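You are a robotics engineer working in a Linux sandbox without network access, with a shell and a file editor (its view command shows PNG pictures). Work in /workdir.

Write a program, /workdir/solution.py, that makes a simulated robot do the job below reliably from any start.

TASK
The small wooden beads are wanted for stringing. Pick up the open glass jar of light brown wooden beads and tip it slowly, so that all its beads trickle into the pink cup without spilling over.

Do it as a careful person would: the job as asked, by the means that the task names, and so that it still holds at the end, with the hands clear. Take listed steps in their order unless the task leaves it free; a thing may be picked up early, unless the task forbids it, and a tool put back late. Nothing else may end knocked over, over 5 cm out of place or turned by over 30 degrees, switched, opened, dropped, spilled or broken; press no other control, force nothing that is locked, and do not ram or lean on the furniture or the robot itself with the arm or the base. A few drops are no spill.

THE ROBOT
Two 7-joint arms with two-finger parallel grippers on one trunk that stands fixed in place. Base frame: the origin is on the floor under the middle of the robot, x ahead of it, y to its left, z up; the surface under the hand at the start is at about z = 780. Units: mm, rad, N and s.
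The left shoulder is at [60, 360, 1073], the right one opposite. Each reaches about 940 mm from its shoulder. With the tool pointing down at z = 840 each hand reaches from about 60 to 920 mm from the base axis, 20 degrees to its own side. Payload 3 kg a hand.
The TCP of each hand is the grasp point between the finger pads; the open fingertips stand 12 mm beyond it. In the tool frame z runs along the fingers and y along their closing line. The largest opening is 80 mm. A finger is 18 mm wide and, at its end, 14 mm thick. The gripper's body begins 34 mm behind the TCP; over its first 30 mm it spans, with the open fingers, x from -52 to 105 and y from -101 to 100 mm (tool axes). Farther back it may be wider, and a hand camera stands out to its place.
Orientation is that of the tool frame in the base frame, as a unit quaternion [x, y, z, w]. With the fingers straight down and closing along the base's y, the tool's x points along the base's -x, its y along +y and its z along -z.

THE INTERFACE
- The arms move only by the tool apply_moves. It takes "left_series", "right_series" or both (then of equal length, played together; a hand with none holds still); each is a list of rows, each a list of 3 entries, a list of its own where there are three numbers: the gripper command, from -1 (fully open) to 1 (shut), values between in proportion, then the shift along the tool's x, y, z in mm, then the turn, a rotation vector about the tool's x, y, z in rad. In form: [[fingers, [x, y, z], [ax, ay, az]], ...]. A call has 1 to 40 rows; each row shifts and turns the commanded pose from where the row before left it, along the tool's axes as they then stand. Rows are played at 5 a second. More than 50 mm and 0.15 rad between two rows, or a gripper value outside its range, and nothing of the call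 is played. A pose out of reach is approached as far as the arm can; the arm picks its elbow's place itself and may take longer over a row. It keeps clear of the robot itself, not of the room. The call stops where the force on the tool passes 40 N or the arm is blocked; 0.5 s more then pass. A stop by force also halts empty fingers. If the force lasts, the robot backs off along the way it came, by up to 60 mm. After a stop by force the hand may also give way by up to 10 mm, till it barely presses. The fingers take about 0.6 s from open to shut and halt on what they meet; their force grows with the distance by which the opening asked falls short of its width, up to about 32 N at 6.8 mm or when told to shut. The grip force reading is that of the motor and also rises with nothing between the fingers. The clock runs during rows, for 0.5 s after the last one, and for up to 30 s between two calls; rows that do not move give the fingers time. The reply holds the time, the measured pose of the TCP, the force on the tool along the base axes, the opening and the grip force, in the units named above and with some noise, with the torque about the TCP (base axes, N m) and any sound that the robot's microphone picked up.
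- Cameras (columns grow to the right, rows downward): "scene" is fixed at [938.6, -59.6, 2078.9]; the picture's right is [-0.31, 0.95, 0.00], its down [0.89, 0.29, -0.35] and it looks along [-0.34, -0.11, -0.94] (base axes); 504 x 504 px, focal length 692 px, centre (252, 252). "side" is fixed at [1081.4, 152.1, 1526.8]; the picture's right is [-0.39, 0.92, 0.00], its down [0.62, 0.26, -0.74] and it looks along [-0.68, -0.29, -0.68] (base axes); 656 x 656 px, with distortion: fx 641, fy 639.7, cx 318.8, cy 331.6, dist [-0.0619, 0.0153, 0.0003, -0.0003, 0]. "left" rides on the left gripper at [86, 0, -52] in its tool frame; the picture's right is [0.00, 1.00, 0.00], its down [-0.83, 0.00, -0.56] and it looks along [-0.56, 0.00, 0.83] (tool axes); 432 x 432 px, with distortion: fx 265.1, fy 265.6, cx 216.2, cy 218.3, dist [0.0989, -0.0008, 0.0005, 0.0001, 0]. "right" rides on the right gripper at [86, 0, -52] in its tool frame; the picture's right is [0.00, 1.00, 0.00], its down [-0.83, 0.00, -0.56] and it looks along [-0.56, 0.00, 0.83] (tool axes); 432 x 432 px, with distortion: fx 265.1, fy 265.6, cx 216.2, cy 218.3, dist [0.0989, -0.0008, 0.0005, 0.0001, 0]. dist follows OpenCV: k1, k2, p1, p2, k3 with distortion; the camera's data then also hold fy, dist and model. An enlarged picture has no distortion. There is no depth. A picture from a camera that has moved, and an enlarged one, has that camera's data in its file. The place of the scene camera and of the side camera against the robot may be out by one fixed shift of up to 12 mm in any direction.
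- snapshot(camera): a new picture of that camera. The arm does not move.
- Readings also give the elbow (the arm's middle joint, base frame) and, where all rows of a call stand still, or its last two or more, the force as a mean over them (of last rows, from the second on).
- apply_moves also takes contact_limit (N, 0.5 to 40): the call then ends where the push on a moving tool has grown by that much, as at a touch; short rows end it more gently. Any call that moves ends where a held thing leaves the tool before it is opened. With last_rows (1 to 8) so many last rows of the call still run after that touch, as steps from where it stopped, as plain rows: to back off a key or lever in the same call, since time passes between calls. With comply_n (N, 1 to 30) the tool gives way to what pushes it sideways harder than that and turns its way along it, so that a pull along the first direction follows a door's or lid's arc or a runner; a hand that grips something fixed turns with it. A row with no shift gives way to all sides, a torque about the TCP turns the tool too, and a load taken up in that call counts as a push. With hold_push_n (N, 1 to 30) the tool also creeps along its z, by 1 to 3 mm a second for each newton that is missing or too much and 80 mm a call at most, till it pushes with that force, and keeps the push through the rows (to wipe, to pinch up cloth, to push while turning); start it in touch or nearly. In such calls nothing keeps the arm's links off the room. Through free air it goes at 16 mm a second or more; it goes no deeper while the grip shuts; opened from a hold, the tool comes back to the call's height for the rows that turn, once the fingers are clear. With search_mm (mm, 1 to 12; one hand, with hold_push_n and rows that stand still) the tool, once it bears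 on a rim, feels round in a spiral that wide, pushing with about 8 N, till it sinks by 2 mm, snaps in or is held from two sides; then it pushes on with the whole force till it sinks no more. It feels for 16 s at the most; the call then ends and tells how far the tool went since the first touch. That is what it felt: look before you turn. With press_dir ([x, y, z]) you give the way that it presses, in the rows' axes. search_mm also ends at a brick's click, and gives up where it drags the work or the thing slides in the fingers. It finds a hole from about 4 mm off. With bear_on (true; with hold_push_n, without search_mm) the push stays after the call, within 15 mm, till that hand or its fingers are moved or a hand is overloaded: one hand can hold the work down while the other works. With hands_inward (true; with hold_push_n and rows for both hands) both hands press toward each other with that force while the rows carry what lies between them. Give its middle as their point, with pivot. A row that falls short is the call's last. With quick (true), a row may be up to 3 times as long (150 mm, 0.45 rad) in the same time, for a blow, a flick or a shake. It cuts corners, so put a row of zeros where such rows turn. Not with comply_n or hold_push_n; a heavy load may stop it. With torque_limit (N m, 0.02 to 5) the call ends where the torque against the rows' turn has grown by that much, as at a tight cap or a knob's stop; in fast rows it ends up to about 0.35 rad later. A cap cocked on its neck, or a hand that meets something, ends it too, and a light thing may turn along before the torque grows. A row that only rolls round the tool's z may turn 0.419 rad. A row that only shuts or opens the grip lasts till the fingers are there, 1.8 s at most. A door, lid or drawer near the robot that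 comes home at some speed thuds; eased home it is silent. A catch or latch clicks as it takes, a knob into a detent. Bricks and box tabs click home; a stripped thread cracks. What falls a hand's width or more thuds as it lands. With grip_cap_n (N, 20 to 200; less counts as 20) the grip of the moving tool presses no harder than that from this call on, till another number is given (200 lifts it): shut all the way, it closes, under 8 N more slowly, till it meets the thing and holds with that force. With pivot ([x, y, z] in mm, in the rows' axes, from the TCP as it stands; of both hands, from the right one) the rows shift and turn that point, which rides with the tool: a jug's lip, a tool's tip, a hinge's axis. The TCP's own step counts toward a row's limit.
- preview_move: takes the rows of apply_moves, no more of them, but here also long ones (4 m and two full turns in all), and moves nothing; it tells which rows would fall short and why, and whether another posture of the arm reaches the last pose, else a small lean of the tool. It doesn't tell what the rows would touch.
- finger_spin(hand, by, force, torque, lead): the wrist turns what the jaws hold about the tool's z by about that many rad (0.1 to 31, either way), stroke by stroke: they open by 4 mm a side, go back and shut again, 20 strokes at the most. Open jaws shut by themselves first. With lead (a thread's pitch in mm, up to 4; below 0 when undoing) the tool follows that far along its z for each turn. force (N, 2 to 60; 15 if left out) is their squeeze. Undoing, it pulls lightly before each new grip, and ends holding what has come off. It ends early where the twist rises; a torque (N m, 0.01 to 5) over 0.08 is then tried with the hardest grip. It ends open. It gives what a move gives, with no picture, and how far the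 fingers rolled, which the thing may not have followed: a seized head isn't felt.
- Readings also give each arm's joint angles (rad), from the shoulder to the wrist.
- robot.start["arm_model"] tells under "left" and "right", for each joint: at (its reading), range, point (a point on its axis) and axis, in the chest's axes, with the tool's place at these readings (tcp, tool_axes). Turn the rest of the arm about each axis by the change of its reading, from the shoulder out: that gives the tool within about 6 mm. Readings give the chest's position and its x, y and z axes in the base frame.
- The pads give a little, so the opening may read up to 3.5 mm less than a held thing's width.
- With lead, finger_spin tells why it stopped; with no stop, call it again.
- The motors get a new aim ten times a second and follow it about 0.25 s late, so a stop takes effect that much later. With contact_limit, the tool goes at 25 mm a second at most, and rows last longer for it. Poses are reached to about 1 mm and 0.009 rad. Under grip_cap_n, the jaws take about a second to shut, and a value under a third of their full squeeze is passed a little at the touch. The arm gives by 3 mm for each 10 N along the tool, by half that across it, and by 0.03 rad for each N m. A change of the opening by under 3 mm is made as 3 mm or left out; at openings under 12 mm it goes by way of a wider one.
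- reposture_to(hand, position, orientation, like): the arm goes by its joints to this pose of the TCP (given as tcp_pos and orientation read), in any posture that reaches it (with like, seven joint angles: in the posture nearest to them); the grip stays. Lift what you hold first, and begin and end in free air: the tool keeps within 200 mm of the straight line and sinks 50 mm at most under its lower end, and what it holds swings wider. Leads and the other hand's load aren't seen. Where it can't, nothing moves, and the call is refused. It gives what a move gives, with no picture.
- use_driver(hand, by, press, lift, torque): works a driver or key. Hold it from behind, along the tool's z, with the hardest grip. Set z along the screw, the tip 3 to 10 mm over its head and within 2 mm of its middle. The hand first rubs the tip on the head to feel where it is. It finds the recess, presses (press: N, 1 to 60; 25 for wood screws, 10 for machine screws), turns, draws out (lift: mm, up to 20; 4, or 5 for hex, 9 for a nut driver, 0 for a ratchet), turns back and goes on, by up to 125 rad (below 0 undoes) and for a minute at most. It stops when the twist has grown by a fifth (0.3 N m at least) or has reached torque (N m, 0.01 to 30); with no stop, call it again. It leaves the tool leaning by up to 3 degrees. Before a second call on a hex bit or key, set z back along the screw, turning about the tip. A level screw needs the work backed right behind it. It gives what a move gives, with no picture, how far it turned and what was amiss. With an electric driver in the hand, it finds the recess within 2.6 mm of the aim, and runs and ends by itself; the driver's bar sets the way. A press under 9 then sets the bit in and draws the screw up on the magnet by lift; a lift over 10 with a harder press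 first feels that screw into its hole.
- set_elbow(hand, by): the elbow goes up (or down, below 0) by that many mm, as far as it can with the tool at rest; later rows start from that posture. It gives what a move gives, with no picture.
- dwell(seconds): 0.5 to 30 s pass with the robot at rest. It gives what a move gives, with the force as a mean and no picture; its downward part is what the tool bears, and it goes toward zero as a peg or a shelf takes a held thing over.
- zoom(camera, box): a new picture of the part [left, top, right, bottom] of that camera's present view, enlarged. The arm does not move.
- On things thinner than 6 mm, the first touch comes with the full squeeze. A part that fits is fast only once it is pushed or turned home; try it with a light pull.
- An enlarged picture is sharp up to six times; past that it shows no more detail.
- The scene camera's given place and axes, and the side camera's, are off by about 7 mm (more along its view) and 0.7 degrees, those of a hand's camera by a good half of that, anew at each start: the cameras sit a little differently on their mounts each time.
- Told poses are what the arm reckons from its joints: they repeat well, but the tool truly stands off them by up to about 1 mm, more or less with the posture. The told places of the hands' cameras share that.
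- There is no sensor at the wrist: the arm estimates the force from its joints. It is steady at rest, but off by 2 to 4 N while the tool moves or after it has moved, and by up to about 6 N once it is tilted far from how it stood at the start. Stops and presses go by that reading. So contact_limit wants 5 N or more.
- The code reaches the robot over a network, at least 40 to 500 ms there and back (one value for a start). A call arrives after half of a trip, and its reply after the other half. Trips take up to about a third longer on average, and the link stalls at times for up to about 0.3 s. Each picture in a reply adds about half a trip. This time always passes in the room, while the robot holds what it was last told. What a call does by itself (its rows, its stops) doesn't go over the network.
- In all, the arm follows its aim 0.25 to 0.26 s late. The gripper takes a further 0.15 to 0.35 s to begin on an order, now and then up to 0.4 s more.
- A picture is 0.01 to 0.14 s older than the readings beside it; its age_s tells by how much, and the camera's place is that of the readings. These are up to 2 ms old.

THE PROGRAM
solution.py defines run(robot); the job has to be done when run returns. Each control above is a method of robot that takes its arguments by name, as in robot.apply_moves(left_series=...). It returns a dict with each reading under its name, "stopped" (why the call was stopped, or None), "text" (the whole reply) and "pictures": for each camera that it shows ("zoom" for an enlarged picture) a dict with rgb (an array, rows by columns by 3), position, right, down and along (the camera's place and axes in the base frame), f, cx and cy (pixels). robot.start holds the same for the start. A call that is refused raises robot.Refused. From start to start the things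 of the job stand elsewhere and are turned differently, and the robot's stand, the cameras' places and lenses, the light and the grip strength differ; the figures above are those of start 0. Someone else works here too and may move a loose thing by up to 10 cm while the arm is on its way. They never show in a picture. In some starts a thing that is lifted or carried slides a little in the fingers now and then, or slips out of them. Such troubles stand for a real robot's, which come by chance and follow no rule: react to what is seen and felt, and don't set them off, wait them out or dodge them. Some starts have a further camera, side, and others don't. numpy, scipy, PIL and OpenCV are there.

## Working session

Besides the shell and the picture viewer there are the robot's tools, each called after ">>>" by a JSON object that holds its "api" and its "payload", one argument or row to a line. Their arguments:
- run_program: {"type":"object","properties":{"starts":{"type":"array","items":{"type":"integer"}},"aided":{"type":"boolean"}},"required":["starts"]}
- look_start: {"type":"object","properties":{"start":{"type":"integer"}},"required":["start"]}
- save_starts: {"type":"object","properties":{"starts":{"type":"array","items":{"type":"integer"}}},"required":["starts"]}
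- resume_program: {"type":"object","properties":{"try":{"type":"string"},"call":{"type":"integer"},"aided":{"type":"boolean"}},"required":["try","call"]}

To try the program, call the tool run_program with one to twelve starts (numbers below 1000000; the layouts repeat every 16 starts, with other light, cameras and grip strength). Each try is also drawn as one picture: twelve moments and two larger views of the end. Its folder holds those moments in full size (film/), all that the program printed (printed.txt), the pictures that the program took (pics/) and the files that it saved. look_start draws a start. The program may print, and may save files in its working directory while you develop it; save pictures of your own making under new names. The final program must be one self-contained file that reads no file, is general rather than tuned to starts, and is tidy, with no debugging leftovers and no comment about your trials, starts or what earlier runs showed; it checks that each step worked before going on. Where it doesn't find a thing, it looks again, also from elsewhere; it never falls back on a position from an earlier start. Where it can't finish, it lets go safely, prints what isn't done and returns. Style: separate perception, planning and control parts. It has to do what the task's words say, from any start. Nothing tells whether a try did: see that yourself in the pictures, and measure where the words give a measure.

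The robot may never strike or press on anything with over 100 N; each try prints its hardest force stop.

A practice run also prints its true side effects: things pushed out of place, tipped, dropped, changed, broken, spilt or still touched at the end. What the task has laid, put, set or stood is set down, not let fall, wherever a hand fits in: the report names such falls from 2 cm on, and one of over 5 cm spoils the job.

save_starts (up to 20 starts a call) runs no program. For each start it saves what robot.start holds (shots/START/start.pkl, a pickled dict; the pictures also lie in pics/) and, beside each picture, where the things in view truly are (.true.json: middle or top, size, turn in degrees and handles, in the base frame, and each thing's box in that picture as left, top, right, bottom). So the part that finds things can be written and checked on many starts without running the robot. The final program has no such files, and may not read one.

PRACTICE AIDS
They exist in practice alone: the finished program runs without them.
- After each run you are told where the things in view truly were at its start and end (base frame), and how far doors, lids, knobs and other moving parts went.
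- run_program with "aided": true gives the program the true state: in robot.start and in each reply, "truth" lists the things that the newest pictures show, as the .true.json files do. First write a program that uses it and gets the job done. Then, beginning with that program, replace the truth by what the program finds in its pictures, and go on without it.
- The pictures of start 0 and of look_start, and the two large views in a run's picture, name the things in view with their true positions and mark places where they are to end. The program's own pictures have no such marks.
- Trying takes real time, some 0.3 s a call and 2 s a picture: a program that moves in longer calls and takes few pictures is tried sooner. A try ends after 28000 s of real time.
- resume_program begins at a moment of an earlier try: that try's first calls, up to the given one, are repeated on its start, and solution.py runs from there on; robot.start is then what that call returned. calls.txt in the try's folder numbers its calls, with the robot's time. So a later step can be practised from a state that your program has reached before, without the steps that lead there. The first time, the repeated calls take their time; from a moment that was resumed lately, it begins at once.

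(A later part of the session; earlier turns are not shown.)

```bash
cd /workdir && ls && cat build.sh && cat src/a_head.py src/b_see.py src/c_see2.py
```

```text
base0.py
build.sh
dev.py
kin0.py
lib.py
mont.py
pics
runs
shots
solution.py
src
start0
t_common.py
view
#!/bin/bash
cd /workdir; cat src/[a-y]_*.py > lib.py
"""Pours the wooden beads from their open jar into the pink cup and stands the jar back.

The left hand takes the jar from the side with its camera on top, so that the camera
sees into the jar's mouth and watches the grip and the cup while the jar is tipped.
Lengths are in mm, angles in rad unless a name says otherwise; places are in the base frame.
"""
import itertools
from collections import namedtuple

import cv2
import numpy as np
from scipy import ndimage
from scipy.optimize import least_squares, minimize
from scipy.spatial.transform import Rotation

UP = np.array([0.0, 0.0, 1.0])
TABLE_Z = 780.0

JAR_RADIUS, JAR_HEIGHT, LIP_RADIUS = 36.0, 98.0, 27.5
JAR_PROFILE = ([0.0, 72.0, 85.0, JAR_HEIGHT], [JAR_RADIUS, JAR_RADIUS, 29.5, LIP_RADIUS])
RING_HEIGHT, RING_RADIUS = 85.0, 28.3  # the shiny collar at the foot of the jar's neck
CUP_HEIGHT, CUP_FOOT_RADIUS, CUP_RIM_RADIUS = 75.0, 31.0, 41.5


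class Trouble(Exception):
    """A step failed in a way that the program cannot mend."""


class Pose(namedtuple("Pose", "pos rot")):
    """A rigid placement; a @ b composes two of them."""

    def __matmul__(self, other):
        return Pose(self.pos + self.rot @ other.pos, self.rot @ other.rot)

    def inverse(self):
        return Pose(-self.rot.T @ self.pos, self.rot.T)

    def apply(self, points):
        return np.asarray(points) @ self.rot.T + self.pos

    def shifted(self, offset):
        return Pose(self.pos + offset, self.rot)


def turn(vector):
    return Rotation.from_rotvec(vector).as_matrix()


def turn_vector(matrix):
    return Rotation.from_matrix(matrix).as_rotvec()


def level(heading):
    """The horizontal unit vector of a heading."""
    return np.array([np.cos(heading), np.sin(heading), 0.0])


def on_table(xy, height=0.0):
    return np.array([xy[0], xy[1], TABLE_Z + height])


def unit_circle(count):
    angles = np.linspace(0.0, 2 * np.pi, count, endpoint=False)
    return np.stack([np.cos(angles), np.sin(angles), np.zeros(count)], axis=-1)


def grid_offsets(reach, step):
    """Horizontal offsets on a square grid, within reach of the origin."""
    ticks = np.arange(-np.floor(reach / step), np.floor(reach / step) + 1) * step
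    offsets = np.array([(x, y, 0.0) for x in ticks for y in ticks])
    return offsets[np.linalg.norm(offsets, axis=1) <= reach + 1e-6]


# ----------------------------------------------------------------------------------------
# Perception
# ----------------------------------------------------------------------------------------

WORK_AREA = ((250.0, 1050.0), (-520.0, 450.0))

# Edges of a fingertip as the hand camera sees them: tool x, distance from the pad's face, tool z.
FINGER_EDGES = np.array([
    [[7.9, 2.0, 10.9], [7.9, 13.5, 10.9]],
    [[8.8, 9.3, 8.0], [8.8, 9.25, -4.5]],
    [[8.7, 14.25, 8.0], [8.7, 14.3, -4.5]],
    [[7.0, 8.0, -5.4], [-7.5, 8.0, -5.4]],
    [[-8.6, 0.8, -5.1], [-8.6, 7.2, -5.1]],
    [[-8.7, 0.0, -4.5], [-8.7, 0.0, 1.0]],
])


class View:
    """A picture with its camera; shift corrects the camera's told place."""

    def __init__(self, picture, shift=np.zeros(3)):
        self.rgb = picture["rgb"].astype(np.float32)
        self.size = np.array(self.rgb.shape[1::-1])
        self.origin = np.asarray(picture["position"], float) + shift
        self.axes = np.array([picture["right"], picture["down"], picture["along"]], float)
        self.focal = np.array([picture["f"], picture.get("fy", picture["f"])], float)
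        self.centre = np.array([picture["cx"], picture["cy"]], float) - 0.5
        self.dist = np.array(picture.get("dist", np.zeros(5)), float)
        self.log_layers = {}

    def project(self, points):
        """Pixels of points; what lies far outside the view gets a pixel far outside."""
        local = (np.asarray(points) - self.origin) @ self.axes.T
        depth = np.maximum(local[..., 2], 1e-3)
        x, y = local[..., 0] / depth, local[..., 1] / depth
        k1, k2, p1, p2, k3 = self.dist
        r2 = np.minimum(x * x + y * y, 2.0)
        radial = 1 + r2 * (k1 + r2 * (k2 + r2 * k3))
        xy = np.minimum(np.abs(x * y), 1.0) * np.sign(x * y)
        bent = np.stack([x * radial + 2 * p1 * xy + p2 * (r2 + 2 * np.minimum(x * x, 2.0)),
                         y * radial + 2 * p2 * xy + p1 * (r2 + 2 * np.minimum(y * y, 2.0))], axis=-1)
        pixels = np.clip(bent * self.focal + self.centre, -1e4, 1e4)
        return np.where(local[..., 2:] > 1.0, pixels, -1e4)

    def rays(self, pixels):
        flat = ((np.asarray(pixels, float) - self.centre) / self.focal).reshape(-1, 1, 2)
        flat = cv2.undistortPoints(flat, np.eye(3), self.dist).reshape(-1, 2)
        return np.column_stack([flat, np.ones(len(flat))]) @ self.axes

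    def on_plane(self, pixels, z):
        """Where the pixels' rays meet a level plane (or several, along a new middle axis)."""
        rays = self.rays(pixels)[:, None, :]
        reach = (np.atleast_1d(z) - self.origin[2]) / np.minimum(rays[..., 2], -1e-3)
        return self.origin + rays * reach[..., None]

    def holds(self, pixels, margin=0.0):
        return ((pixels >= margin) & (pixels <= self.size - 1 - margin)).all(axis=-1)

    def pixels_per_mm(self, point):
        return self.focal[0] / max((np.asarray(point) - self.origin) @ self.axes[2], 1.0)

    def sample(self, image, points, outside=np.nan):
        return read_pixels(image, self.project(points), outside)

    def chroma(self, weights, blur):
        """A colour contrast that doesn't depend on brightness."""
        rgb = cv2.GaussianBlur(self.rgb, (0, 0), blur)
        return rgb @ np.array(weights, np.float32) / (rgb.sum(axis=2) + 30.0)

    def warmth(self, blur=0.7):
        """Wood is warm; glass rims, metal and the robot are not."""
        return self.chroma((1, 0, -1), blur)

    def pinkness(self, blur=0.8):
        """Pink against the colour of the wood in the same picture."""
        pink = self.chroma((1, -2, 1), blur)
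        wood = (self.warmth() > 0.05) & (np.abs(pink) < 0.06)
        return pink - (np.median(pink[wood]) if wood.mean() > 0.03 else 0.0)

    def woodiness(self):
        return (self.warmth(1.0) > 0.04) & (np.abs(self.pinkness(1.0)) < 0.06)

    def edge_strength(self, pixels, normals, blur, full):
        """0 to 1: how much the colour changes across each pixel along its normal (full counts as strong)."""
        if blur not in self.log_layers:
            self.log_layers[blur] = cv2.split(cv2.GaussianBlur(np.log(self.rgb + 25.0), (0, 0), 0.8 * blur))
        steps = [read_pixels(layer, pixels + blur * normals, 0.0) - read_pixels(layer, pixels - blur * normals, 0.0)
                 for layer in self.log_layers[blur]]
        return np.tanh(np.linalg.norm(steps, axis=0) / full) * self.holds(pixels, blur)

    def outline_mask(self, points):
        """The pixels inside the convex outline of points."""
        mask = np.zeros(self.rgb.shape[:2], np.uint8)
        pixels = self.project(points)
        pixels = pixels[(np.abs(pixels) < 1e4).all(axis=1)]
        if len(pixels) > 2:
            cv2.fillConvexPoly(mask, cv2.convexHull(np.round(pixels * 8).astype(np.int32)), 1, shift=3)
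        return mask > 0


def read_pixels(image, pixels, outside=np.nan):
    return ndimage.map_coordinates(image, [pixels[..., 1], pixels[..., 0]], order=1, cval=outside)


def round_body(heights, radii, count=24):
    """Points on a body of revolution that stands at the origin."""
    return np.vstack([unit_circle(count) * r + UP * h for h, r in zip(heights, radii)])


def cup_body(xy):
    return on_table(xy) + round_body([0.0, CUP_HEIGHT], [CUP_FOOT_RADIUS, CUP_RIM_RADIUS])


def jar_body(jar, slack=0.0):
    return jar.apply(round_body(JAR_PROFILE[0], np.array(JAR_PROFILE[1]) + slack))


def standing_jar(xy, heading=0.0):
    """The jar's pose: origin under its foot, z along its axis, x away from the hand that takes it."""
    return Pose(on_table(xy), turn(UP * heading))


def unit_normals(run):
    return run[..., ::-1] * [1, -1] / np.maximum(np.linalg.norm(run, axis=-1, keepdims=True), 1e-9)


def climb(score, starts, step):
    """The best of the local maxima of score near starts, as (place, score)."""
    simplex = np.vstack([np.zeros(len(starts[0])), np.eye(len(starts[0]))]) * step
    fits = [minimize(lambda place: -score(place), start, method="Nelder-Mead",
                     options={"initial_simplex": start + simplex, "xatol": 0.05, "fatol": 1e-3}) for start in starts]
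    best = min(fits, key=lambda fit: fit.fun)
    return best.x, float(-best.fun)


def measure_camera_shift(view, tool, opening):
    """How far the hand camera truly sits from its told place (tool axes), from the fingertips' edges."""
    along = np.linspace(0.0, 1.0, 8)[:, None, None]
    points = (FINGER_EDGES[:, 0] * (1 - along) + FINGER_EDGES[:, 1] * along).reshape(-1, 3)
    tangents = np.tile(FINGER_EDGES[:, 1] - FINGER_EDGES[:, 0], (len(along), 1))
    sides = [np.array([1.0, side, 1.0]) for side in (-1, 1)]
    points = np.vstack([(points + [0, opening / 2, 0]) * side for side in sides])
    tangents = np.vstack([tangents * side for side in sides])
    normals = unit_normals(view.project(tool.apply(points + 0.05 * tangents)) - view.project(tool.apply(points)))

    def score(shifts, blur):
        pixels = view.project(tool.apply(points - np.reshape(shifts, (-1, 1, 3))))
        return view.edge_strength(pixels, normals, blur, 0.5).mean(axis=1)

    across, depth = np.arange(-12.0, 12.1, 1.0), np.arange(-20.0, 20.1, 2.0)
    shifts = np.array(list(itertools.product(across, across, depth))) @ view.axes @ tool.rot
    scores = np.concatenate([score(part, 2.0) for part in np.array_split(shifts, 8)])
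    return climb(lambda shift: score(shift, 1.0)[0], shifts[np.argsort(-scores)[:4]], 1.0)


def bead_map(view, plane_z, corner, cells, step):
    """How strongly each cell of a level grid looks like a heap of wooden beads."""
    xs, ys = (corner[k] + step * np.arange(cells[k]) for k in range(2))
    points = np.stack([*np.meshgrid(xs, ys, indexing="ij"), np.full(cells, plane_z)], axis=-1)
    pixels = view.project(points)
    blur = max(0.3, 0.5 * step * view.pixels_per_mm(points.mean(axis=(0, 1))) - 0.3)
    light = read_pixels(cv2.GaussianBlur(np.log(view.rgb.mean(axis=2) + 20.0), (0, 0), blur), pixels, 0.0)
    brown = read_pixels(view.woodiness().astype(np.float32), pixels, 0.0) > 0.5
    brown = ndimage.binary_erosion(ndimage.binary_closing(brown), iterations=2)
    gx, gy = np.gradient(light, step)
    xx, yy, xy = (ndimage.gaussian_filter(g * brown, 4.0 / step) for g in (gx * gx, gy * gy, gx * gy))
    grain_free = (xx + yy) / 2 - np.hypot((xx - yy) / 2, xy)
    return ndimage.gaussian_filter(np.sqrt(np.maximum(grain_free, 0.0)), 10.0 / step), points


def bead_heaps(view, count=3):
    """The likeliest places of a jar of wooden beads in a view, as (strength, xy), best first."""
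    step = 2.0
    cells = [int((high - low) / step) for low, high in WORK_AREA]
    strength, points = bead_map(view, TABLE_Z + 50.0, [low for low, _ in WORK_AREA], cells, step)
    peaks = np.argwhere((strength == ndimage.maximum_filter(strength, 31)) & (strength > 0.004))
    heaps = [(float(strength[i, j]), points[i, j, :2]) for i, j in peaks]
    return sorted(heaps, key=lambda heap: -heap[0])[:count]


def cup_misfit(rays, xy):
    """How far each ray (as its points at the cup's heights) passes outside a cup that stands at xy."""
    radii = np.linspace(CUP_FOOT_RADIUS, CUP_RIM_RADIUS, rays.shape[1])
    return (np.linalg.norm(rays[..., :2] - xy, axis=-1) - radii).min(axis=1)


def fit_cup(view, blob, near):
    """Fits the cup's outline to a pink blob; gives xy and the share of the outline that agrees."""
    contour = max(cv2.findContours(blob.astype(np.uint8), cv2.RETR_EXTERNAL, cv2.CHAIN_APPROX_NONE)[0], key=len)
    edge = contour[::max(1, len(contour) // 240), 0].astype(float)
    edge = edge[view.holds(edge, 2.0)]
    if len(edge) < 20:
        return near, 0.0
    rays = view.on_plane(edge, TABLE_Z + np.linspace(0.0, CUP_HEIGHT, 26))
    tries = near + grid_offsets(60.0, 4.0)[:, :2]
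    misfits = np.array([cup_misfit(rays[::3], xy) for xy in tries])
    xy = tries[np.argmin(np.clip(misfits, -6.0, 12.0).__pow__(2).sum(axis=1))]
    xy = least_squares(lambda place: cup_misfit(rays, place), xy, loss="cauchy", f_scale=1.5).x
    tolerance = 2.5 + 1.5 / view.pixels_per_mm(on_table(xy))
    agreeing = np.abs(cup_misfit(rays, xy)) < tolerance
    offsets = rays[agreeing][..., :2] - xy
    nearest = (np.linalg.norm(offsets, axis=-1) - np.linspace(CUP_FOOT_RADIUS, CUP_RIM_RADIUS, 26)).argmin(axis=1)
    touch = offsets[np.arange(len(offsets)), nearest]
    sectors = np.unique(np.floor(np.arctan2(touch[:, 1], touch[:, 0]) / (np.pi / 12)))
    model = view.outline_mask(cup_body(xy))
    within = (blob & ndimage.binary_dilation(model, iterations=3)).sum() / blob.sum()
    return xy, (len(sectors) / 24.0 if within > 0.9 and (blob & model).sum() > 0.25 * model.sum() else 0.0)


def find_cup(view):
    """The pink cup in a view, as (xy, share of its outline seen), or None."""
    pinkness = view.pinkness()
    labels, count = ndimage.label(ndimage.binary_opening(pinkness > 0.055, iterations=1))
    found = []
    for index in range(1, count + 1):
        blob = labels == index
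        if blob.sum() < 150 or np.median(pinkness[blob]) > 0.33:
            continue
        middle = view.on_plane([ndimage.center_of_mass(blob)[::-1]], TABLE_Z + 0.6 * CUP_HEIGHT)[0, 0]
        area = blob.sum() / view.pixels_per_mm(middle) ** 2
        if area > 1200 and all(low < middle[k] < high for k, (low, high) in enumerate(WORK_AREA)):
            found.append(fit_cup(view, blob, middle[:2]))
    return max((fit for fit in found if fit[1] > 0.3), key=lambda fit: fit[1], default=None)
```

```bash
cd /workdir && cat src/d_ring.py src/e_room.py src/f_plan.py
```

```text
RING = unit_circle(48) * RING_RADIUS + UP * RING_HEIGHT
RING_HALF_WIDTH = 1.4


def ring_band(view, rings):
    """For rings (as points along the second last axis): pixels, outward normals, half widths in pixels."""
    pixels = view.project(rings)
    normals = unit_normals(np.roll(pixels, -1, axis=-2) - np.roll(pixels, 1, axis=-2))
    outward = ((pixels - pixels.mean(axis=-2, keepdims=True)) * normals).sum(axis=-1, keepdims=True)
    depth = np.maximum((rings - view.origin) @ view.axes[2], 1.0)
    return pixels, normals * np.sign(outward), (RING_HALF_WIDTH * view.focal[0] / depth)[..., None]


def ring_edge_score(view, rings, blur):
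    """0 to 1: how well the picture's edges follow the outer and inner edge of the jar's collar."""
    pixels, normals, half = ring_band(view, rings)
    outer = view.edge_strength(pixels + half * normals, normals, blur, 0.35)
    inner = view.edge_strength(pixels - half * normals, normals, blur, 0.35)
    return (0.65 * outer + 0.35 * inner).mean(axis=-1)


def ring_colour_score(view, warmth, rings):
    """0 to 1: how well a cold band between warm wood or beads follows the jar's collar."""
    pixels, normals, half = ring_band(view, rings)
    reach = (1.4 * half + 1.5) * normals
    beside = np.minimum(read_pixels(warmth, pixels + reach, -1.0), read_pixels(warmth, pixels - reach, -1.0))
    return np.tanh(np.maximum(beside - read_pixels(warmth, pixels, 1.0), 0.0) / 0.04).mean(axis=-1)


def find_standing_jar(view, near, reach):
    """The open jar upright on the table within reach of near, by its collar: (xy, score) or None."""
    warmth = view.warmth(max(0.7, 0.6 * view.pixels_per_mm(on_table(near, RING_HEIGHT))))
    places = on_table(near) + grid_offsets(reach, 1.5)
    scores = np.concatenate([ring_colour_score(view, warmth, part[:, None] + RING[::2])
                             for part in np.array_split(places, 1 + len(places) // 4000)])
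    xy, colour = climb(lambda place: ring_colour_score(view, warmth, on_table(place) + RING),
                       places[np.argsort(-scores)[:3], :2], 1.0)
    if colour < 0.3:
        return None
    if view.pixels_per_mm(on_table(xy, RING_HEIGHT)) > 1.2:
        xy, _ = climb(lambda place: ring_edge_score(view, on_table(place) + RING, 1.0)
                      + ring_colour_score(view, warmth, on_table(place) + RING), [xy], 0.5)
    return xy, colour


def slid_hold(hold, slide):
    """The jar's pose in the tool after it slid (along tool x, along tool z) and pivoted between the pads."""
    along_x, along_z, pivot_deg = slide
    return Pose(np.array([along_x, 0.0, along_z]), turn([0.0, np.radians(pivot_deg), 0.0])) @ hold


def measure_hold(view, tool, hold, wide):
    """The jar's pose in the tool, searched about hold, with the score of its collar's edges."""
    def rings(slides):
        return np.array([(tool @ slid_hold(hold, slide)).apply(RING) for slide in slides])

    starts = np.zeros((1, 3))
    if wide:
        slides = np.array(list(itertools.product(np.arange(-30.0, 21.0, 2.0), np.arange(-12.0, 13.0, 1.5),
                                                 np.arange(-24.0, 25.0, 6.0))))
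        starts = np.vstack([starts, slides[np.argsort(-ring_edge_score(view, rings(slides), 2.0))[:6]]])
    slide, score = climb(lambda slide: ring_edge_score(view, rings([slide]), 1.5)[0], starts, 0.7)
    return slid_hold(hold, slide), score


class Room:
    """Heights of the things on the table: space is free wherever some view sees wood through it."""

    STEP = 10.0
    CORNER = np.array([WORK_AREA[0][0], WORK_AREA[1][0], TABLE_Z + 5.0])
    CELLS = (80, 97, 13)
    FAR = 150.0

    def __init__(self):
        self.points = self.CORNER + self.STEP * np.moveaxis(np.indices(self.CELLS), 0, -1)
        self.free = np.zeros(self.CELLS, bool)
        self.covered = np.zeros(self.CELLS, int)
        self.distance = np.full(self.CELLS, self.FAR)

    def add(self, view, doubt, unclear=()):
        """Takes in a view whose aim may be off by doubt; the bodies in unclear hide what is behind them."""
        wood = view.woodiness()
        other = ndimage.binary_opening(~wood, iterations=2)
        hidden = np.zeros_like(wood)
        for body in unclear:
            hidden |= view.outline_mask(body)
        pixels = view.project(self.points)
        seen = view.holds(pixels)
        depth = np.maximum((self.points - view.origin) @ view.axes[2], 1.0)
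        gap = read_pixels(ndimage.distance_transform_edt(~(other | hidden)), pixels, 0.0) * depth / view.focal[0]
        self.free |= seen & (gap > doubt)
        self.covered += seen

    def settle(self, loose):
        """Works out the distances, leaving out the loose things (xy, radius) that are tracked one by one."""
        filled = ~self.free & (self.covered >= 2)
        for xy, radius in loose:
            filled &= np.linalg.norm(self.points[..., :2] - xy, axis=-1) > radius
        standing = ndimage.binary_dilation(filled[..., :2].all(axis=2), iterations=1)
        filled = np.logical_or.accumulate(filled[..., ::-1], axis=2)[..., ::-1] & standing[..., None]
        if filled.any():
            self.distance = np.minimum(ndimage.distance_transform_edt(~filled, self.STEP), self.FAR)
        return filled.sum(axis=2) * self.STEP

    def clearance(self, points):
        index = (points - self.CORNER) / self.STEP
        within = np.clip(index, 0, np.array(self.CELLS) - 1)
        beyond = np.linalg.norm(index - within, axis=-1) * self.STEP
        return np.hypot(ndimage.map_coordinates(self.distance, np.moveaxis(within, -1, 0), order=1), beyond)


# ----------------------------------------------------------------------------------------
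# Planning
# ----------------------------------------------------------------------------------------

GRIP_HEIGHT, GRIP_SHORT, GRIP_PITCH = 62.0, 6.0, np.radians(15.0)
# Where the hand stops to look on its way to the jar: (back from the grip, above it).
APPROACH = ((200.0, 230.0), (160.0, 100.0), (115.0, 25.0), (62.0, 0.0))
SIDE_POSTURE = np.array([0.1, 0.5, 0.1, 2.0, 1.8, 1.1, 0.5])
CARRY_HEIGHT = 40.0
LAST_TILT_DEG = 152.0
# The low point of the jar's lip over the tilt: how far short of the cup's middle, how high over the table.
LIP_TILTS_DEG = (0.0, 25.0, 45.0, 60.0, 75.0, 90.0, 105.0, 125.0, 160.0)
LIP_SHORT = (78.0, 62.0, 42.0, 24.0, 14.0, 12.0, 12.0, 12.0, 10.0)
LIP_HEIGHT = (138.0, 134.0, 127.0, 119.0, 109.0, 98.0, 91.0, 90.0, 94.0)


def box_points(centre, half, axes=np.eye(3), step=9.0):
    """Points on the faces of a box."""
    ticks = [np.linspace(-h, h, int(2 * h / step) + 2) for h in half]
    points = np.array(list(itertools.product(*ticks)))
    return np.array(centre) + points[np.isclose(np.abs(points), half).any(axis=1)] @ axes


HAND_POINTS = np.vstack([
    box_points((0, 0, -67), (28, 102, 33)),
    box_points((-41, 0, -52), (11, 17, 20)),
    box_points((92, 0, -61), (14, 14, 12), np.array([[0, 1, 0], [-0.83, 0, -0.56], [-0.56, 0, 0.83]])),
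    box_points((0, 0, -115), (25, 102, 15), step=14.0),
    round_body(np.arange(-205.0, -99.0, 15.0), [48.0] * 8, 16),
    *[box_points((0, side * 45, 3), (9, 7, 9)) for side in (-1, 1)],
    *[box_points((0, side * 55, -20), (10, 11, 14)) for side in (-1, 1)],
])
JAR_POINTS = round_body(np.linspace(0, JAR_HEIGHT, 15), np.interp(np.linspace(0, JAR_HEIGHT, 15), *JAR_PROFILE))


def planned_hold():
    """The jar's pose in the tool as it is taken: from the side, the fingers dipping a little."""
    fingers = np.array([np.cos(GRIP_PITCH), 0.0, -np.sin(GRIP_PITCH)])
    closing = np.array([0.0, -1.0, 0.0])
    tool_in_jar = Pose(np.array([-GRIP_SHORT, 0.0, GRIP_HEIGHT]),
                       np.column_stack([np.cross(closing, fingers), closing, fingers]))
    return tool_in_jar.inverse()


def approach_pose(xy, heading, back=0.0, above=0.0):
    return (standing_jar(xy, heading) @ planned_hold().inverse()).shifted(UP * above - level(heading) * back)


def between(start, goal, shares):
    swing = turn_vector(goal.rot @ start.rot.T)
    return [Pose(start.pos + (goal.pos - start.pos) * share, turn(swing * share) @ start.rot) for share in shares]


def gap(start, goal):
    """The distance and the angle from one pose to another."""
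    return np.linalg.norm(goal.pos - start.pos), np.linalg.norm(turn_vector(goal.rot @ start.rot.T))


def subdivide(poses, step=35.0, swing=0.2):
    """The path through poses in steps no longer than given."""
    path = [poses[0]]
    for goal in poses[1:]:
        distance, angle = gap(path[-1], goal)
        count = int(np.ceil(max(distance / step, angle / swing, 1.0)))
        path += between(path[-1], goal, np.arange(1, count + 1) / count)
    return path


def cup_clearance(points, xy):
    height = points[..., 2] - TABLE_Z
    wall = np.interp(height, [0.0, CUP_HEIGHT], [CUP_FOOT_RADIUS, CUP_RIM_RADIUS])
    outside, above = np.linalg.norm(points[..., :2] - xy, axis=-1) - wall, height - CUP_HEIGHT
    return np.minimum(np.maximum(outside, above), 0.0) + np.hypot(np.maximum(outside, 0.0), np.maximum(above, 0.0))


class Arm:
    """Kinematics of one arm; it follows a path with the least joint motion, as its controller does."""

    STRAIGHT_ELBOW = 0.47
    LINK_RADIUS = 70.0

    def __init__(self, start, side):
        model = start["arm_model"][side]
        chest = Pose(np.array(start["chest position"], float), np.array(start["chest axes"], float).T)
        self.rest = np.array(model["at"], float)
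        self.limits = np.array(model["range"], float)
        self.limits[3, 0] = max(self.limits[3, 0], self.STRAIGHT_ELBOW)
        self.points = chest.apply(model["point"])
        axes = np.array(model["axis"], float) @ chest.rot.T
        self.axes = axes / np.linalg.norm(axes, axis=1, keepdims=True)
        self.tool = chest @ Pose(np.array(model["tcp"], float), np.array(model["tool_axes"], float).T)

    def bearing(self, xy):
        """The heading from the shoulder to a place."""
        return np.arctan2(xy[1] - self.points[0, 1], xy[0] - self.points[0, 0])

    def forward(self, joints):
        """The tool's pose, and a point on each joint's axis with that axis."""
        link, points, axes = Pose(np.zeros(3), np.eye(3)), [], []
        for point, axis, spin in zip(self.points, self.axes, turn(self.axes * (joints - self.rest)[:, None])):
            points.append(link.apply(point))
            axes.append(link.rot @ axis)
            link = link @ Pose(point - spin @ point, spin)
        return link @ self.tool, np.array(points), np.array(axes)

    def solve(self, goal, joints, rounds=8):
        """Joint angles near the given ones that reach goal, or None."""
        for _ in range(rounds):
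            tool, points, axes = self.forward(joints)
            error = np.concatenate([(goal.pos - tool.pos) / 300.0, turn_vector(goal.rot @ tool.rot.T)])
            size = np.linalg.norm(error)
            if size < 3e-3:
                return joints
            jacobian = np.vstack([np.cross(axes, tool.pos - points).T / 300.0, axes.T])
            step = np.linalg.solve(jacobian @ jacobian.T + 1e-3 * np.eye(6), error * min(1.0, 0.4 / size))
            joints = np.clip(joints + jacobian.T @ step, *self.limits.T)
        return None

    def follow(self, path, joints):
        """The joint angles along a path, or None where it leaves the arm's reach."""
        track = []
        for goal in path:
            joints = self.solve(goal, joints)
            if joints is None:
                return None
            track.append(joints)
        return np.array(track)

    def margin(self, track):
        return np.minimum(track - self.limits[:, 0], self.limits[:, 1] - track).min()

    def spine(self, joints):
        """Points along the forearm and the wrist."""
        tool, points, _ = self.forward(joints)
        return np.vstack([np.linspace(points[3], points[4], 6), tool.apply([[0.0, 0.0, -220.0]])])


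class Pour(namedtuple("Pour", "heading skew swing rise")):
    """A way to tip the jar over the cup.

    The hand starts along heading and the jar tips toward heading + skew. That direction
    swings on by swing as the tilt grows, so that the wrist's roll does most of the work.
    rise lifts the early part over things that stand near.
    """

    def jar_pose(self, cup, tilt_deg):
        heading = self.heading + self.swing * np.clip((tilt_deg - 30.0) / (LAST_TILT_DEG - 30.0), 0.0, 1.0)
        toward = level(heading + self.skew)
        rot = turn(np.cross(UP, toward) * np.radians(tilt_deg)) @ turn(UP * heading)
        height = np.interp(tilt_deg, LIP_TILTS_DEG, LIP_HEIGHT) + np.interp(tilt_deg, [20.0, 90.0], [self.rise, 0.0])
        lip = on_table(cup, height) - toward * np.interp(tilt_deg, LIP_TILTS_DEG, LIP_SHORT)
        return Pose(lip - rot @ (level(self.skew) * LIP_RADIUS + UP * JAR_HEIGHT), rot)


class Planner:
    """Chooses among ways to take and to tip the jar, by room to the things and to the joints' limits."""

    def __init__(self, arm, room):
        self.arm, self.room = arm, room

    def rate(self, path, joints, cup, hold=None):
        """(merit, room in mm, joint margin) of a path of the tool; the merit is below 0 where it won't do."""
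        track = self.arm.follow(path, joints)
        if track is None:
            return -np.inf, 0.0, 0.0
        shape = HAND_POINTS if hold is None else np.vstack([HAND_POINTS, hold.apply(JAR_POINTS)])
        points = np.array([pose.apply(shape) for pose in path])
        spine = np.array([self.arm.spine(joints) for joints in track[::2]])
        hard = min(cup_clearance(points, cup).min() + (0.0 if hold is None else 8.0),
                   points[:, :len(HAND_POINTS), 2].min() - TABLE_Z + 12.0,
                   cup_clearance(spine, cup).min() - Arm.LINK_RADIUS)
        mapped = self.room.clearance(points[:, ::3])
        soft = min(mapped.min(), self.room.clearance(spine).min() - Arm.LINK_RADIUS)
        margin = self.arm.margin(track)
        if hard < 10.0 or margin < 0.08:
            return -1.0, hard, margin
        intrusion = (mapped < 5.0).mean()
        merit = min(hard, 25.0) / 25.0 + np.clip(soft, 0.0, 25.0) / 12.0 + min(margin, 0.5) / 0.5
        return merit + np.exp(-200.0 * intrusion), min(hard, soft), margin

    def grasp(self, jar, cup):
        """The hand's heading for taking the jar, and the arm's posture at the first look."""
        options = []
        for offset_deg in np.arange(-85.0, -9.0, 5.0):
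            heading = self.arm.bearing(jar) + np.radians(offset_deg)
            stops = [approach_pose(jar, heading, *stop) for stop in (*APPROACH, (0.0, 0.0), (0.0, CARRY_HEIGHT))]
            posture = self.arm.solve(stops[0], SIDE_POSTURE, rounds=60)
            if posture is not None:
                merit, room, margin = self.rate(subdivide(stops), posture, cup)
                options.append((merit - abs(offset_deg + 42.0) / 200.0, heading, posture, room, margin))
        return self.best(options, "no way to take the jar from the side")

    def pour(self, tool, joints, hold, cup):
        """A way to carry the held jar to the cup and tip it."""
        options = []
        for rise in (0.0, 45.0, 90.0):
            for offset, skew, swing in itertools.product((-35, -50, -65, -80), (-35, -45, -55), (-55, -80, -105)):
                pour = Pour(self.arm.bearing(cup) + np.radians(offset), np.radians(skew), np.radians(swing), rise)
                tilts = [pour.jar_pose(cup, tilt) @ hold.inverse() for tilt in np.linspace(0.0, LAST_TILT_DEG, 20)]
                merit, room, margin = self.rate(subdivide(carry_stops(tool, tilts[0]) + tilts[1:]), joints, cup, hold)
                options.append((merit - rise / 300.0 - abs(skew + 45) / 200.0, pour, room, margin))
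            if max(option[0] for option in options) > 4.5:
                break
        return self.best(options, "no way to tip the jar over the cup")

    @staticmethod
    def best(options, complaint):
        options = [option for option in options if option[0] > 0.0]
        if not options:
            raise Trouble(complaint)
        return max(options, key=lambda option: option[0])


def carry_stops(start, goal):
    """Up first or down last, so that the way between two poses is level."""
    height = max(start.pos[2], goal.pos[2])
    return [start, start.shifted(UP * (height - start.pos[2])), goal.shifted(UP * (height - goal.pos[2])), goal]
```

```bash
cd /workdir && cat solution.py; cat t_common.py dev.py mont.py; ls runs runs/004* runs/004*/*; cat /tmp/t4.py
```

```text
import numpy as np, pickle
from scipy.spatial.transform import Rotation as Rot
def rot(v): return Rot.from_rotvec(v).as_matrix()
class Arm:
    def __init__(s, start, side):
        m=start['arm_model'][side]; c=np.array(start['chest position'])
        s.q0=np.array(m['at']); s.lim=np.array(m['range']); s.P=np.array(m['point'])+c; s.A=np.array(m['axis']); s.A/=np.linalg.norm(s.A,axis=1)[:,None]
        s.tcp=np.array(m['tcp'])+c; s.R0=np.array(m['tool_axes']).T
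        K=np.zeros((7,3,3))
        for i,a in enumerate(s.A): K[i]=[[0,-a[2],a[1]],[a[2],0,-a[0]],[-a[1],a[0],0]]
        s.K=K; s.K2=K@K
    def fk(s,q):
        d=q-s.q0
        Rj=np.eye(3)+np.sin(d)[:,None,None]*s.K+(1-np.cos(d))[:,None,None]*s.K2
        R=np.eye(3);t=np.zeros(3);P=np.zeros((7,3));A=np.zeros((7,3));T=[]
        for i in range(7):
            P[i]=R@s.P[i]+t;A[i]=R@s.A[i]
            R=R@Rj[i];t=P[i]-R@s.P[i];T.append((R,t))
        return R@s.tcp+t,R@s.R0,P,A,T
    def ik(s,p,Rt,q,it=60,qn=None):
        q=q.copy()
        for k in range(it):
            x,R,P,A,_=s.fk(q)
            e=np.r_[(p-x)/300,Rot.from_matrix(Rt@R.T).as_rotvec()]
            J=np.vstack([np.cross(A,x-P).T/300,A.T])
            n=np.linalg.norm(e)
            if n<1e-4: return q,True
            dq=J.T@np.linalg.solve(J@J.T+1e-3*np.eye(6),e*min(1,0.5/n))
            q=np.clip(q+dq,s.lim[:,0],s.lim[:,1])
        return q,n<3e-3
def side_R(head,pitch):
    h,p=np.radians(head),np.radians(pitch)
    z=np.array([np.cos(h)*np.cos(p),np.sin(h)*np.cos(p),-np.sin(p)])
    x=np.array([np.cos(h)*np.sin(p),np.sin(h)*np.sin(p),np.cos(p)])
    return np.c_[x,np.cross(z,x),z]
np.set_printoptions(precision=2,suppress=True,linewidth=150)
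class Ctl:
    def __init__(s,robot,side='left'):
        s.r=robot;s.side=side;s.last=robot.start;s.g=-1
    def pose(s):
        return np.array(s.last[s.side+'_tcp_pos']),Rot.from_quat(s.last[s.side+'_orientation']).as_matrix()
    def q(s): return np.array(s.last[s.side+'_joint angles'])
    def show(s,tag):
        l=s.last;d=s.side
        print(tag,l['clock'],l['stopped'],l[d+'_tcp_pos'],'q',l[d+'_joint angles'],'F',l[d+'_ft_force'],'M',l[d+'_moment'],'w',l[d+'_gripper_width'],l[d+'_grip_force'],[x for x in l['text'].split('\n') if not x.startswith(('left','right','chest','clock'))])
    def path(s,poses,**kw):
        p,R=s.pose();rows=[]
        for p2,R2 in poses:
            rows.append([s.g,(R.T@(p2-p)).tolist(),Rot.from_matrix(R.T@R2).as_rotvec().tolist()]);p,R=p2,R2
        for i in range(0,len(rows),40):
            s.last=s.r.apply_moves(**{s.side+'_series':rows[i:i+40]},**kw)
    def line(s,p2,R2,step=30,turn=0.1,**kw):
        p,R=s.pose();w=Rot.from_matrix(R2@R.T).as_rotvec()
        n=int(max(1,np.ceil(np.linalg.norm(p2-p)/step),np.ceil(np.linalg.norm(w)/turn)))
        s.path([(p+(p2-p)*k/n,rot(w*k/n)@R) for k in range(1,n+1)],**kw)
    def grip(s,g,**kw):
        s.g=g;s.last=s.r.apply_moves(**{s.side+'_series':[[g,[0,0,0],[0,0,0]]]*3},**kw)
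    def repost(s,p,R,like=None):
        kw={} if like is None else dict(like=[float(x) for x in like])
        s.last=s.r.reposture_to(hand=s.side,position=[float(x) for x in p],orientation=Rot.from_matrix(R).as_quat().tolist(),**kw)
    def zoom_at(s,cam,pt,size,pic=None):
        c=pic or s.r.start['pictures'].get(cam)
        if c is None: return
        d=np.array(pt)-c['position'];z=d@c['along']
        u=c['cx']+c['f']*(d@c['right'])/z;v=c['cy']+c['f']*(d@c['down'])/z;h=c['f']*size/z/2
        N=c['rgb'].shape[0];h=min(h,N/2);u=np.clip(u,h,N-h);v=np.clip(v,h,N-h)
        return s.r.zoom(camera=cam,box=[int(u-h),int(v-h),int(u+h),int(v+h)])
def truth(r,name):
    return np.array([o for o in r['truth'] if o['name']==name][0]['centre'])
def pour_pose(cup,D,beta,th,pitch=15,h=62):
    d=np.array([np.cos(np.radians(D)),np.sin(np.radians(D)),0]);ax=np.cross([0,0,1],d)
    H=D-beta;u=np.array([np.cos(np.radians(H)),np.sin(np.radians(H)),0])
    T=rot(ax*np.radians(th));lip=np.array([*cup[:2],780+np.interp(th,[0,40,60,70,90,110,150],[195,140,114,106,94,90,90])])-18*d
    off=-27.5*d-7*u+np.array([0,0,h-98])
    return lip+T@off,T@side_R(H,pitch)
def run(robot):
    c=Ctl(robot);jar=truth(robot.start,'jar of wooden beads');cup=truth(robot.start,'weighing cup')
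    R=side_R(-60,15);u=np.array([np.cos(np.radians(-60)),np.sin(np.radians(-60)),0])
    g=np.array([jar[0],jar[1],780+62.])
    c.repost(g-150*u+[0,0,60],R,like=[0,0.7,0.3,1.9,1.9,0.9,0.4]);c.show('rep')
    for gg in (0.5,-1):
        c.grip(gg);c.show('g')
        robot.zoom(camera='left',box=[0,216,216,432]);robot.zoom(camera='left',box=[216,216,432,432])
    c.line(g-70*u,R)
    c.line(g-7*u,R,step=10,contact_limit=6);c.show('c')
    c.grip(1);c.show('grip')
    c.line(g-7*u+[0,0,100],R,step=20);c.show('lift')
    az=np.degrees(np.arctan2(cup[1]-360,cup[0]-60));beta=-45
    P=lambda th:pour_pose(cup,az+beta+np.interp(th,[40,140],[-50,-130]),beta,th)
    c.line(*P(0));c.show('over')
    robot.snapshot(camera='left')
    c.path([P(t) for t in np.arange(4,51,2)]);c.show('50')
    for t0 in range(50,140,10):
        c.path([P(t) for t in np.arange(t0+1,t0+10.1,1)]);c.show(str(t0+10))
        robot.snapshot(camera='left');c.zoom_at('side',cup+[0,0,50],260)
    c.path([P(t) for t in np.arange(135,-1,-5)]);c.show('back')
    c.line(g-7*u+[0,0,100],R);c.line(g-7*u+[0,0,10],R);c.line(g-7*u,R,step=3);c.show('down')
    c.grip(-1);c.line(g-100*u,R);c.show('out')
    c.zoom_at('scene',cup,400);c.zoom_at('scene',cup,120)
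import pickle,json,glob,os,sys
sys.path.insert(0,'/workdir')
from lib import *
from dev import load
from PIL import Image
np.set_printoptions(precision=2,suppress=True,linewidth=170)
def shot(i):
    s=pickle.load(open(f'/workdir/shots/{i}/start.pkl','rb'))
    T={o['name']:np.array(o['centre']) for f in glob.glob(f'/workdir/shots/{i}/pics/*.true.json') for o in json.load(open(f))['things']}
    return s,T
def tool(s,side='left'): return Pose(np.array(s[side+'_tcp_pos']),Rotation.from_quat(s[side+'_orientation']).as_matrix())
JAR='jar of wooden beads';CUP='weighing cup'
import json,numpy as np,cv2
from PIL import Image
def load(f):
    p=json.load(open(f.replace('.png','.json')))
    p={k:(np.array(v) if isinstance(v,list) else v) for k,v in p.items()}
    p['rgb']=np.array(Image.open(f).convert('RGB'));return p
def project(p,X):
    d=np.asarray(X,float)-p['position'];z=d@p['along'];x=d@p['right']/z;y=d@p['down']/z
    if 'dist' in p:
        k1,k2,p1,p2,k3=p['dist'];r=x*x+y*y;k=1+r*(k1+r*(k2+r*k3))
        x,y=x*k+2*p1*x*y+p2*(r+2*x*x),y*k+p1*(r+2*y*y)+2*p2*x*y
    return np.stack([p['cx']+p['f']*x,p['cy']+p.get('fy',p['f'])*y],-1)
def circ(c,r,n=90):
    t=np.linspace(0,2*np.pi,n,endpoint=False);return np.array(c)+r*np.c_[np.cos(t),np.sin(t),0*t]
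def draw(p,curves,s=2):
    im=cv2.resize(p['rgb'],None,fx=s,fy=s,interpolation=cv2.INTER_CUBIC)
    for X in curves:
        for u in project(p,X): cv2.circle(im,(int(round((u[0])*s)),int(round((u[1])*s))),1,(255,0,0),-1)
    return im
import sys,numpy as np,cv2
from PIL import Image
out,cols,size=sys.argv[1],int(sys.argv[2]),int(sys.argv[3])
ims=[]
for f in sys.argv[4:]:
    im=np.array(Image.open(f).convert('RGB'))
    s=size/max(im.shape[:2])
    im=cv2.resize(im,None,fx=s,fy=s,interpolation=cv2.INTER_AREA if s<1 else cv2.INTER_CUBIC)
    c=np.zeros((size,size,3),np.uint8); c[:im.shape[0],:im.shape[1]]=im[:size,:size]
    cv2.putText(c,'/'.join(f.split('/')[-3:]).replace('pics/','').replace('.png',''),(3,12),0,0.42,(255,0,0),1)
    ims.append(c)
while len(ims)%cols: ims.append(np.zeros_like(ims[0]))
Image.fromarray(np.vstack([np.hstack(ims[i:i+cols]) for i in range(0,len(ims),cols)])).save(out)
runs/004_start9/calls.txt
runs/004_start9/film.png
runs/004_start9/printed.txt
runs/004_start9/solution.py

runs:
002_start0
003_start9
004_start9

runs/004_start9:
calls.txt
film
film.png
pics
printed.txt
solution.py

runs/004_start9/film:
00_0s.png
01_5s.png
02_12s.png
03_18s.png
04_24s.png
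05_29s.png
06_35s.png
07_41s.png
08_47s.png
09_56s.png
10_62s.png
11_64s.png

runs/004_start9/pics:
000_left.json
000_left.png
000_right.json
000_right.png
000_scene.json
000_scene.png
000_side.json
000_side.png
004_zoom.json
004_zoom.png
005_zoom.json
005_zoom.png
007_zoom.json
007_zoom.png
008_zoom.json
008_zoom.png
016_left.json
016_left.png
020_left.json
020_left.png
021_zoom.json
021_zoom.png
024_left.json
024_left.png
025_zoom.json
025_zoom.png
027_left.json
027_left.png
028_zoom.json
028_zoom.png
031_left.json
031_left.png
032_zoom.json
032_zoom.png
034_left.json
034_left.png
035_zoom.json
035_zoom.png
038_left.json
038_left.png
039_zoom.json
039_zoom.png
041_left.json
041_left.png
042_zoom.json
042_zoom.png
045_left.json
045_left.png
046_zoom.json
046_zoom.png
048_left.json
048_left.png
049_zoom.json
049_zoom.png
058_zoom.json
058_zoom.png
059_zoom.json
059_zoom.png
import sys; sys.path.insert(0,"/workdir")
from t_common import *
import time
def true_room(t):
    room=Room();P=room.points;f=np.zeros(room.CELLS,bool)
    for c,r,h in [(t[:2],36,101),(t[:2]+[49,85],31,15),(t[:2]+[60,-152],62,145),(t[:2]+[253,93],76,110),(t[:2]+[200,147],45,55)]:
        f|=(np.linalg.norm(P[...,:2]-c,axis=-1)<r+8)&(P[...,2]<780+h+8)
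    room.distance=np.minimum(ndimage.distance_transform_edt(~f,10),150);return room
for i in range(16):
    s,T=shot(i);arm=Arm(s,'left');pl=Planner(arm,true_room(T['jar of turquoise glass beads']))
    jar,cup=T[JAR][:2],T[CUP][:2];t0=time.time()
    m,H,q,room,mar=pl.grasp(jar,cup)
    stops=[approach_pose(jar,H,*st) for st in (*APPROACH,(0,0),(0,40))]
    q2=arm.follow(subdivide(stops),q)[-1];t1=time.time()
    m2,pour,room2,mar2=pl.pour(stops[-1],q2,planned_hold(),cup)
    print(i,f'grasp {m:.2f} off {np.degrees(H-arm.bearing(jar)):.0f} room {room:.0f} mar {mar:.2f}',q,f'pour {m2:.2f} off {np.degrees(pour.heading-arm.bearing(cup)):.0f} skew {np.degrees(pour.skew):.0f} swing {np.degrees(pour.swing):.0f} rise {pour.rise} room {room2:.0f} mar {mar2:.2f}  t {t1-t0:.1f} {time.time()-t1:.1f}')
```

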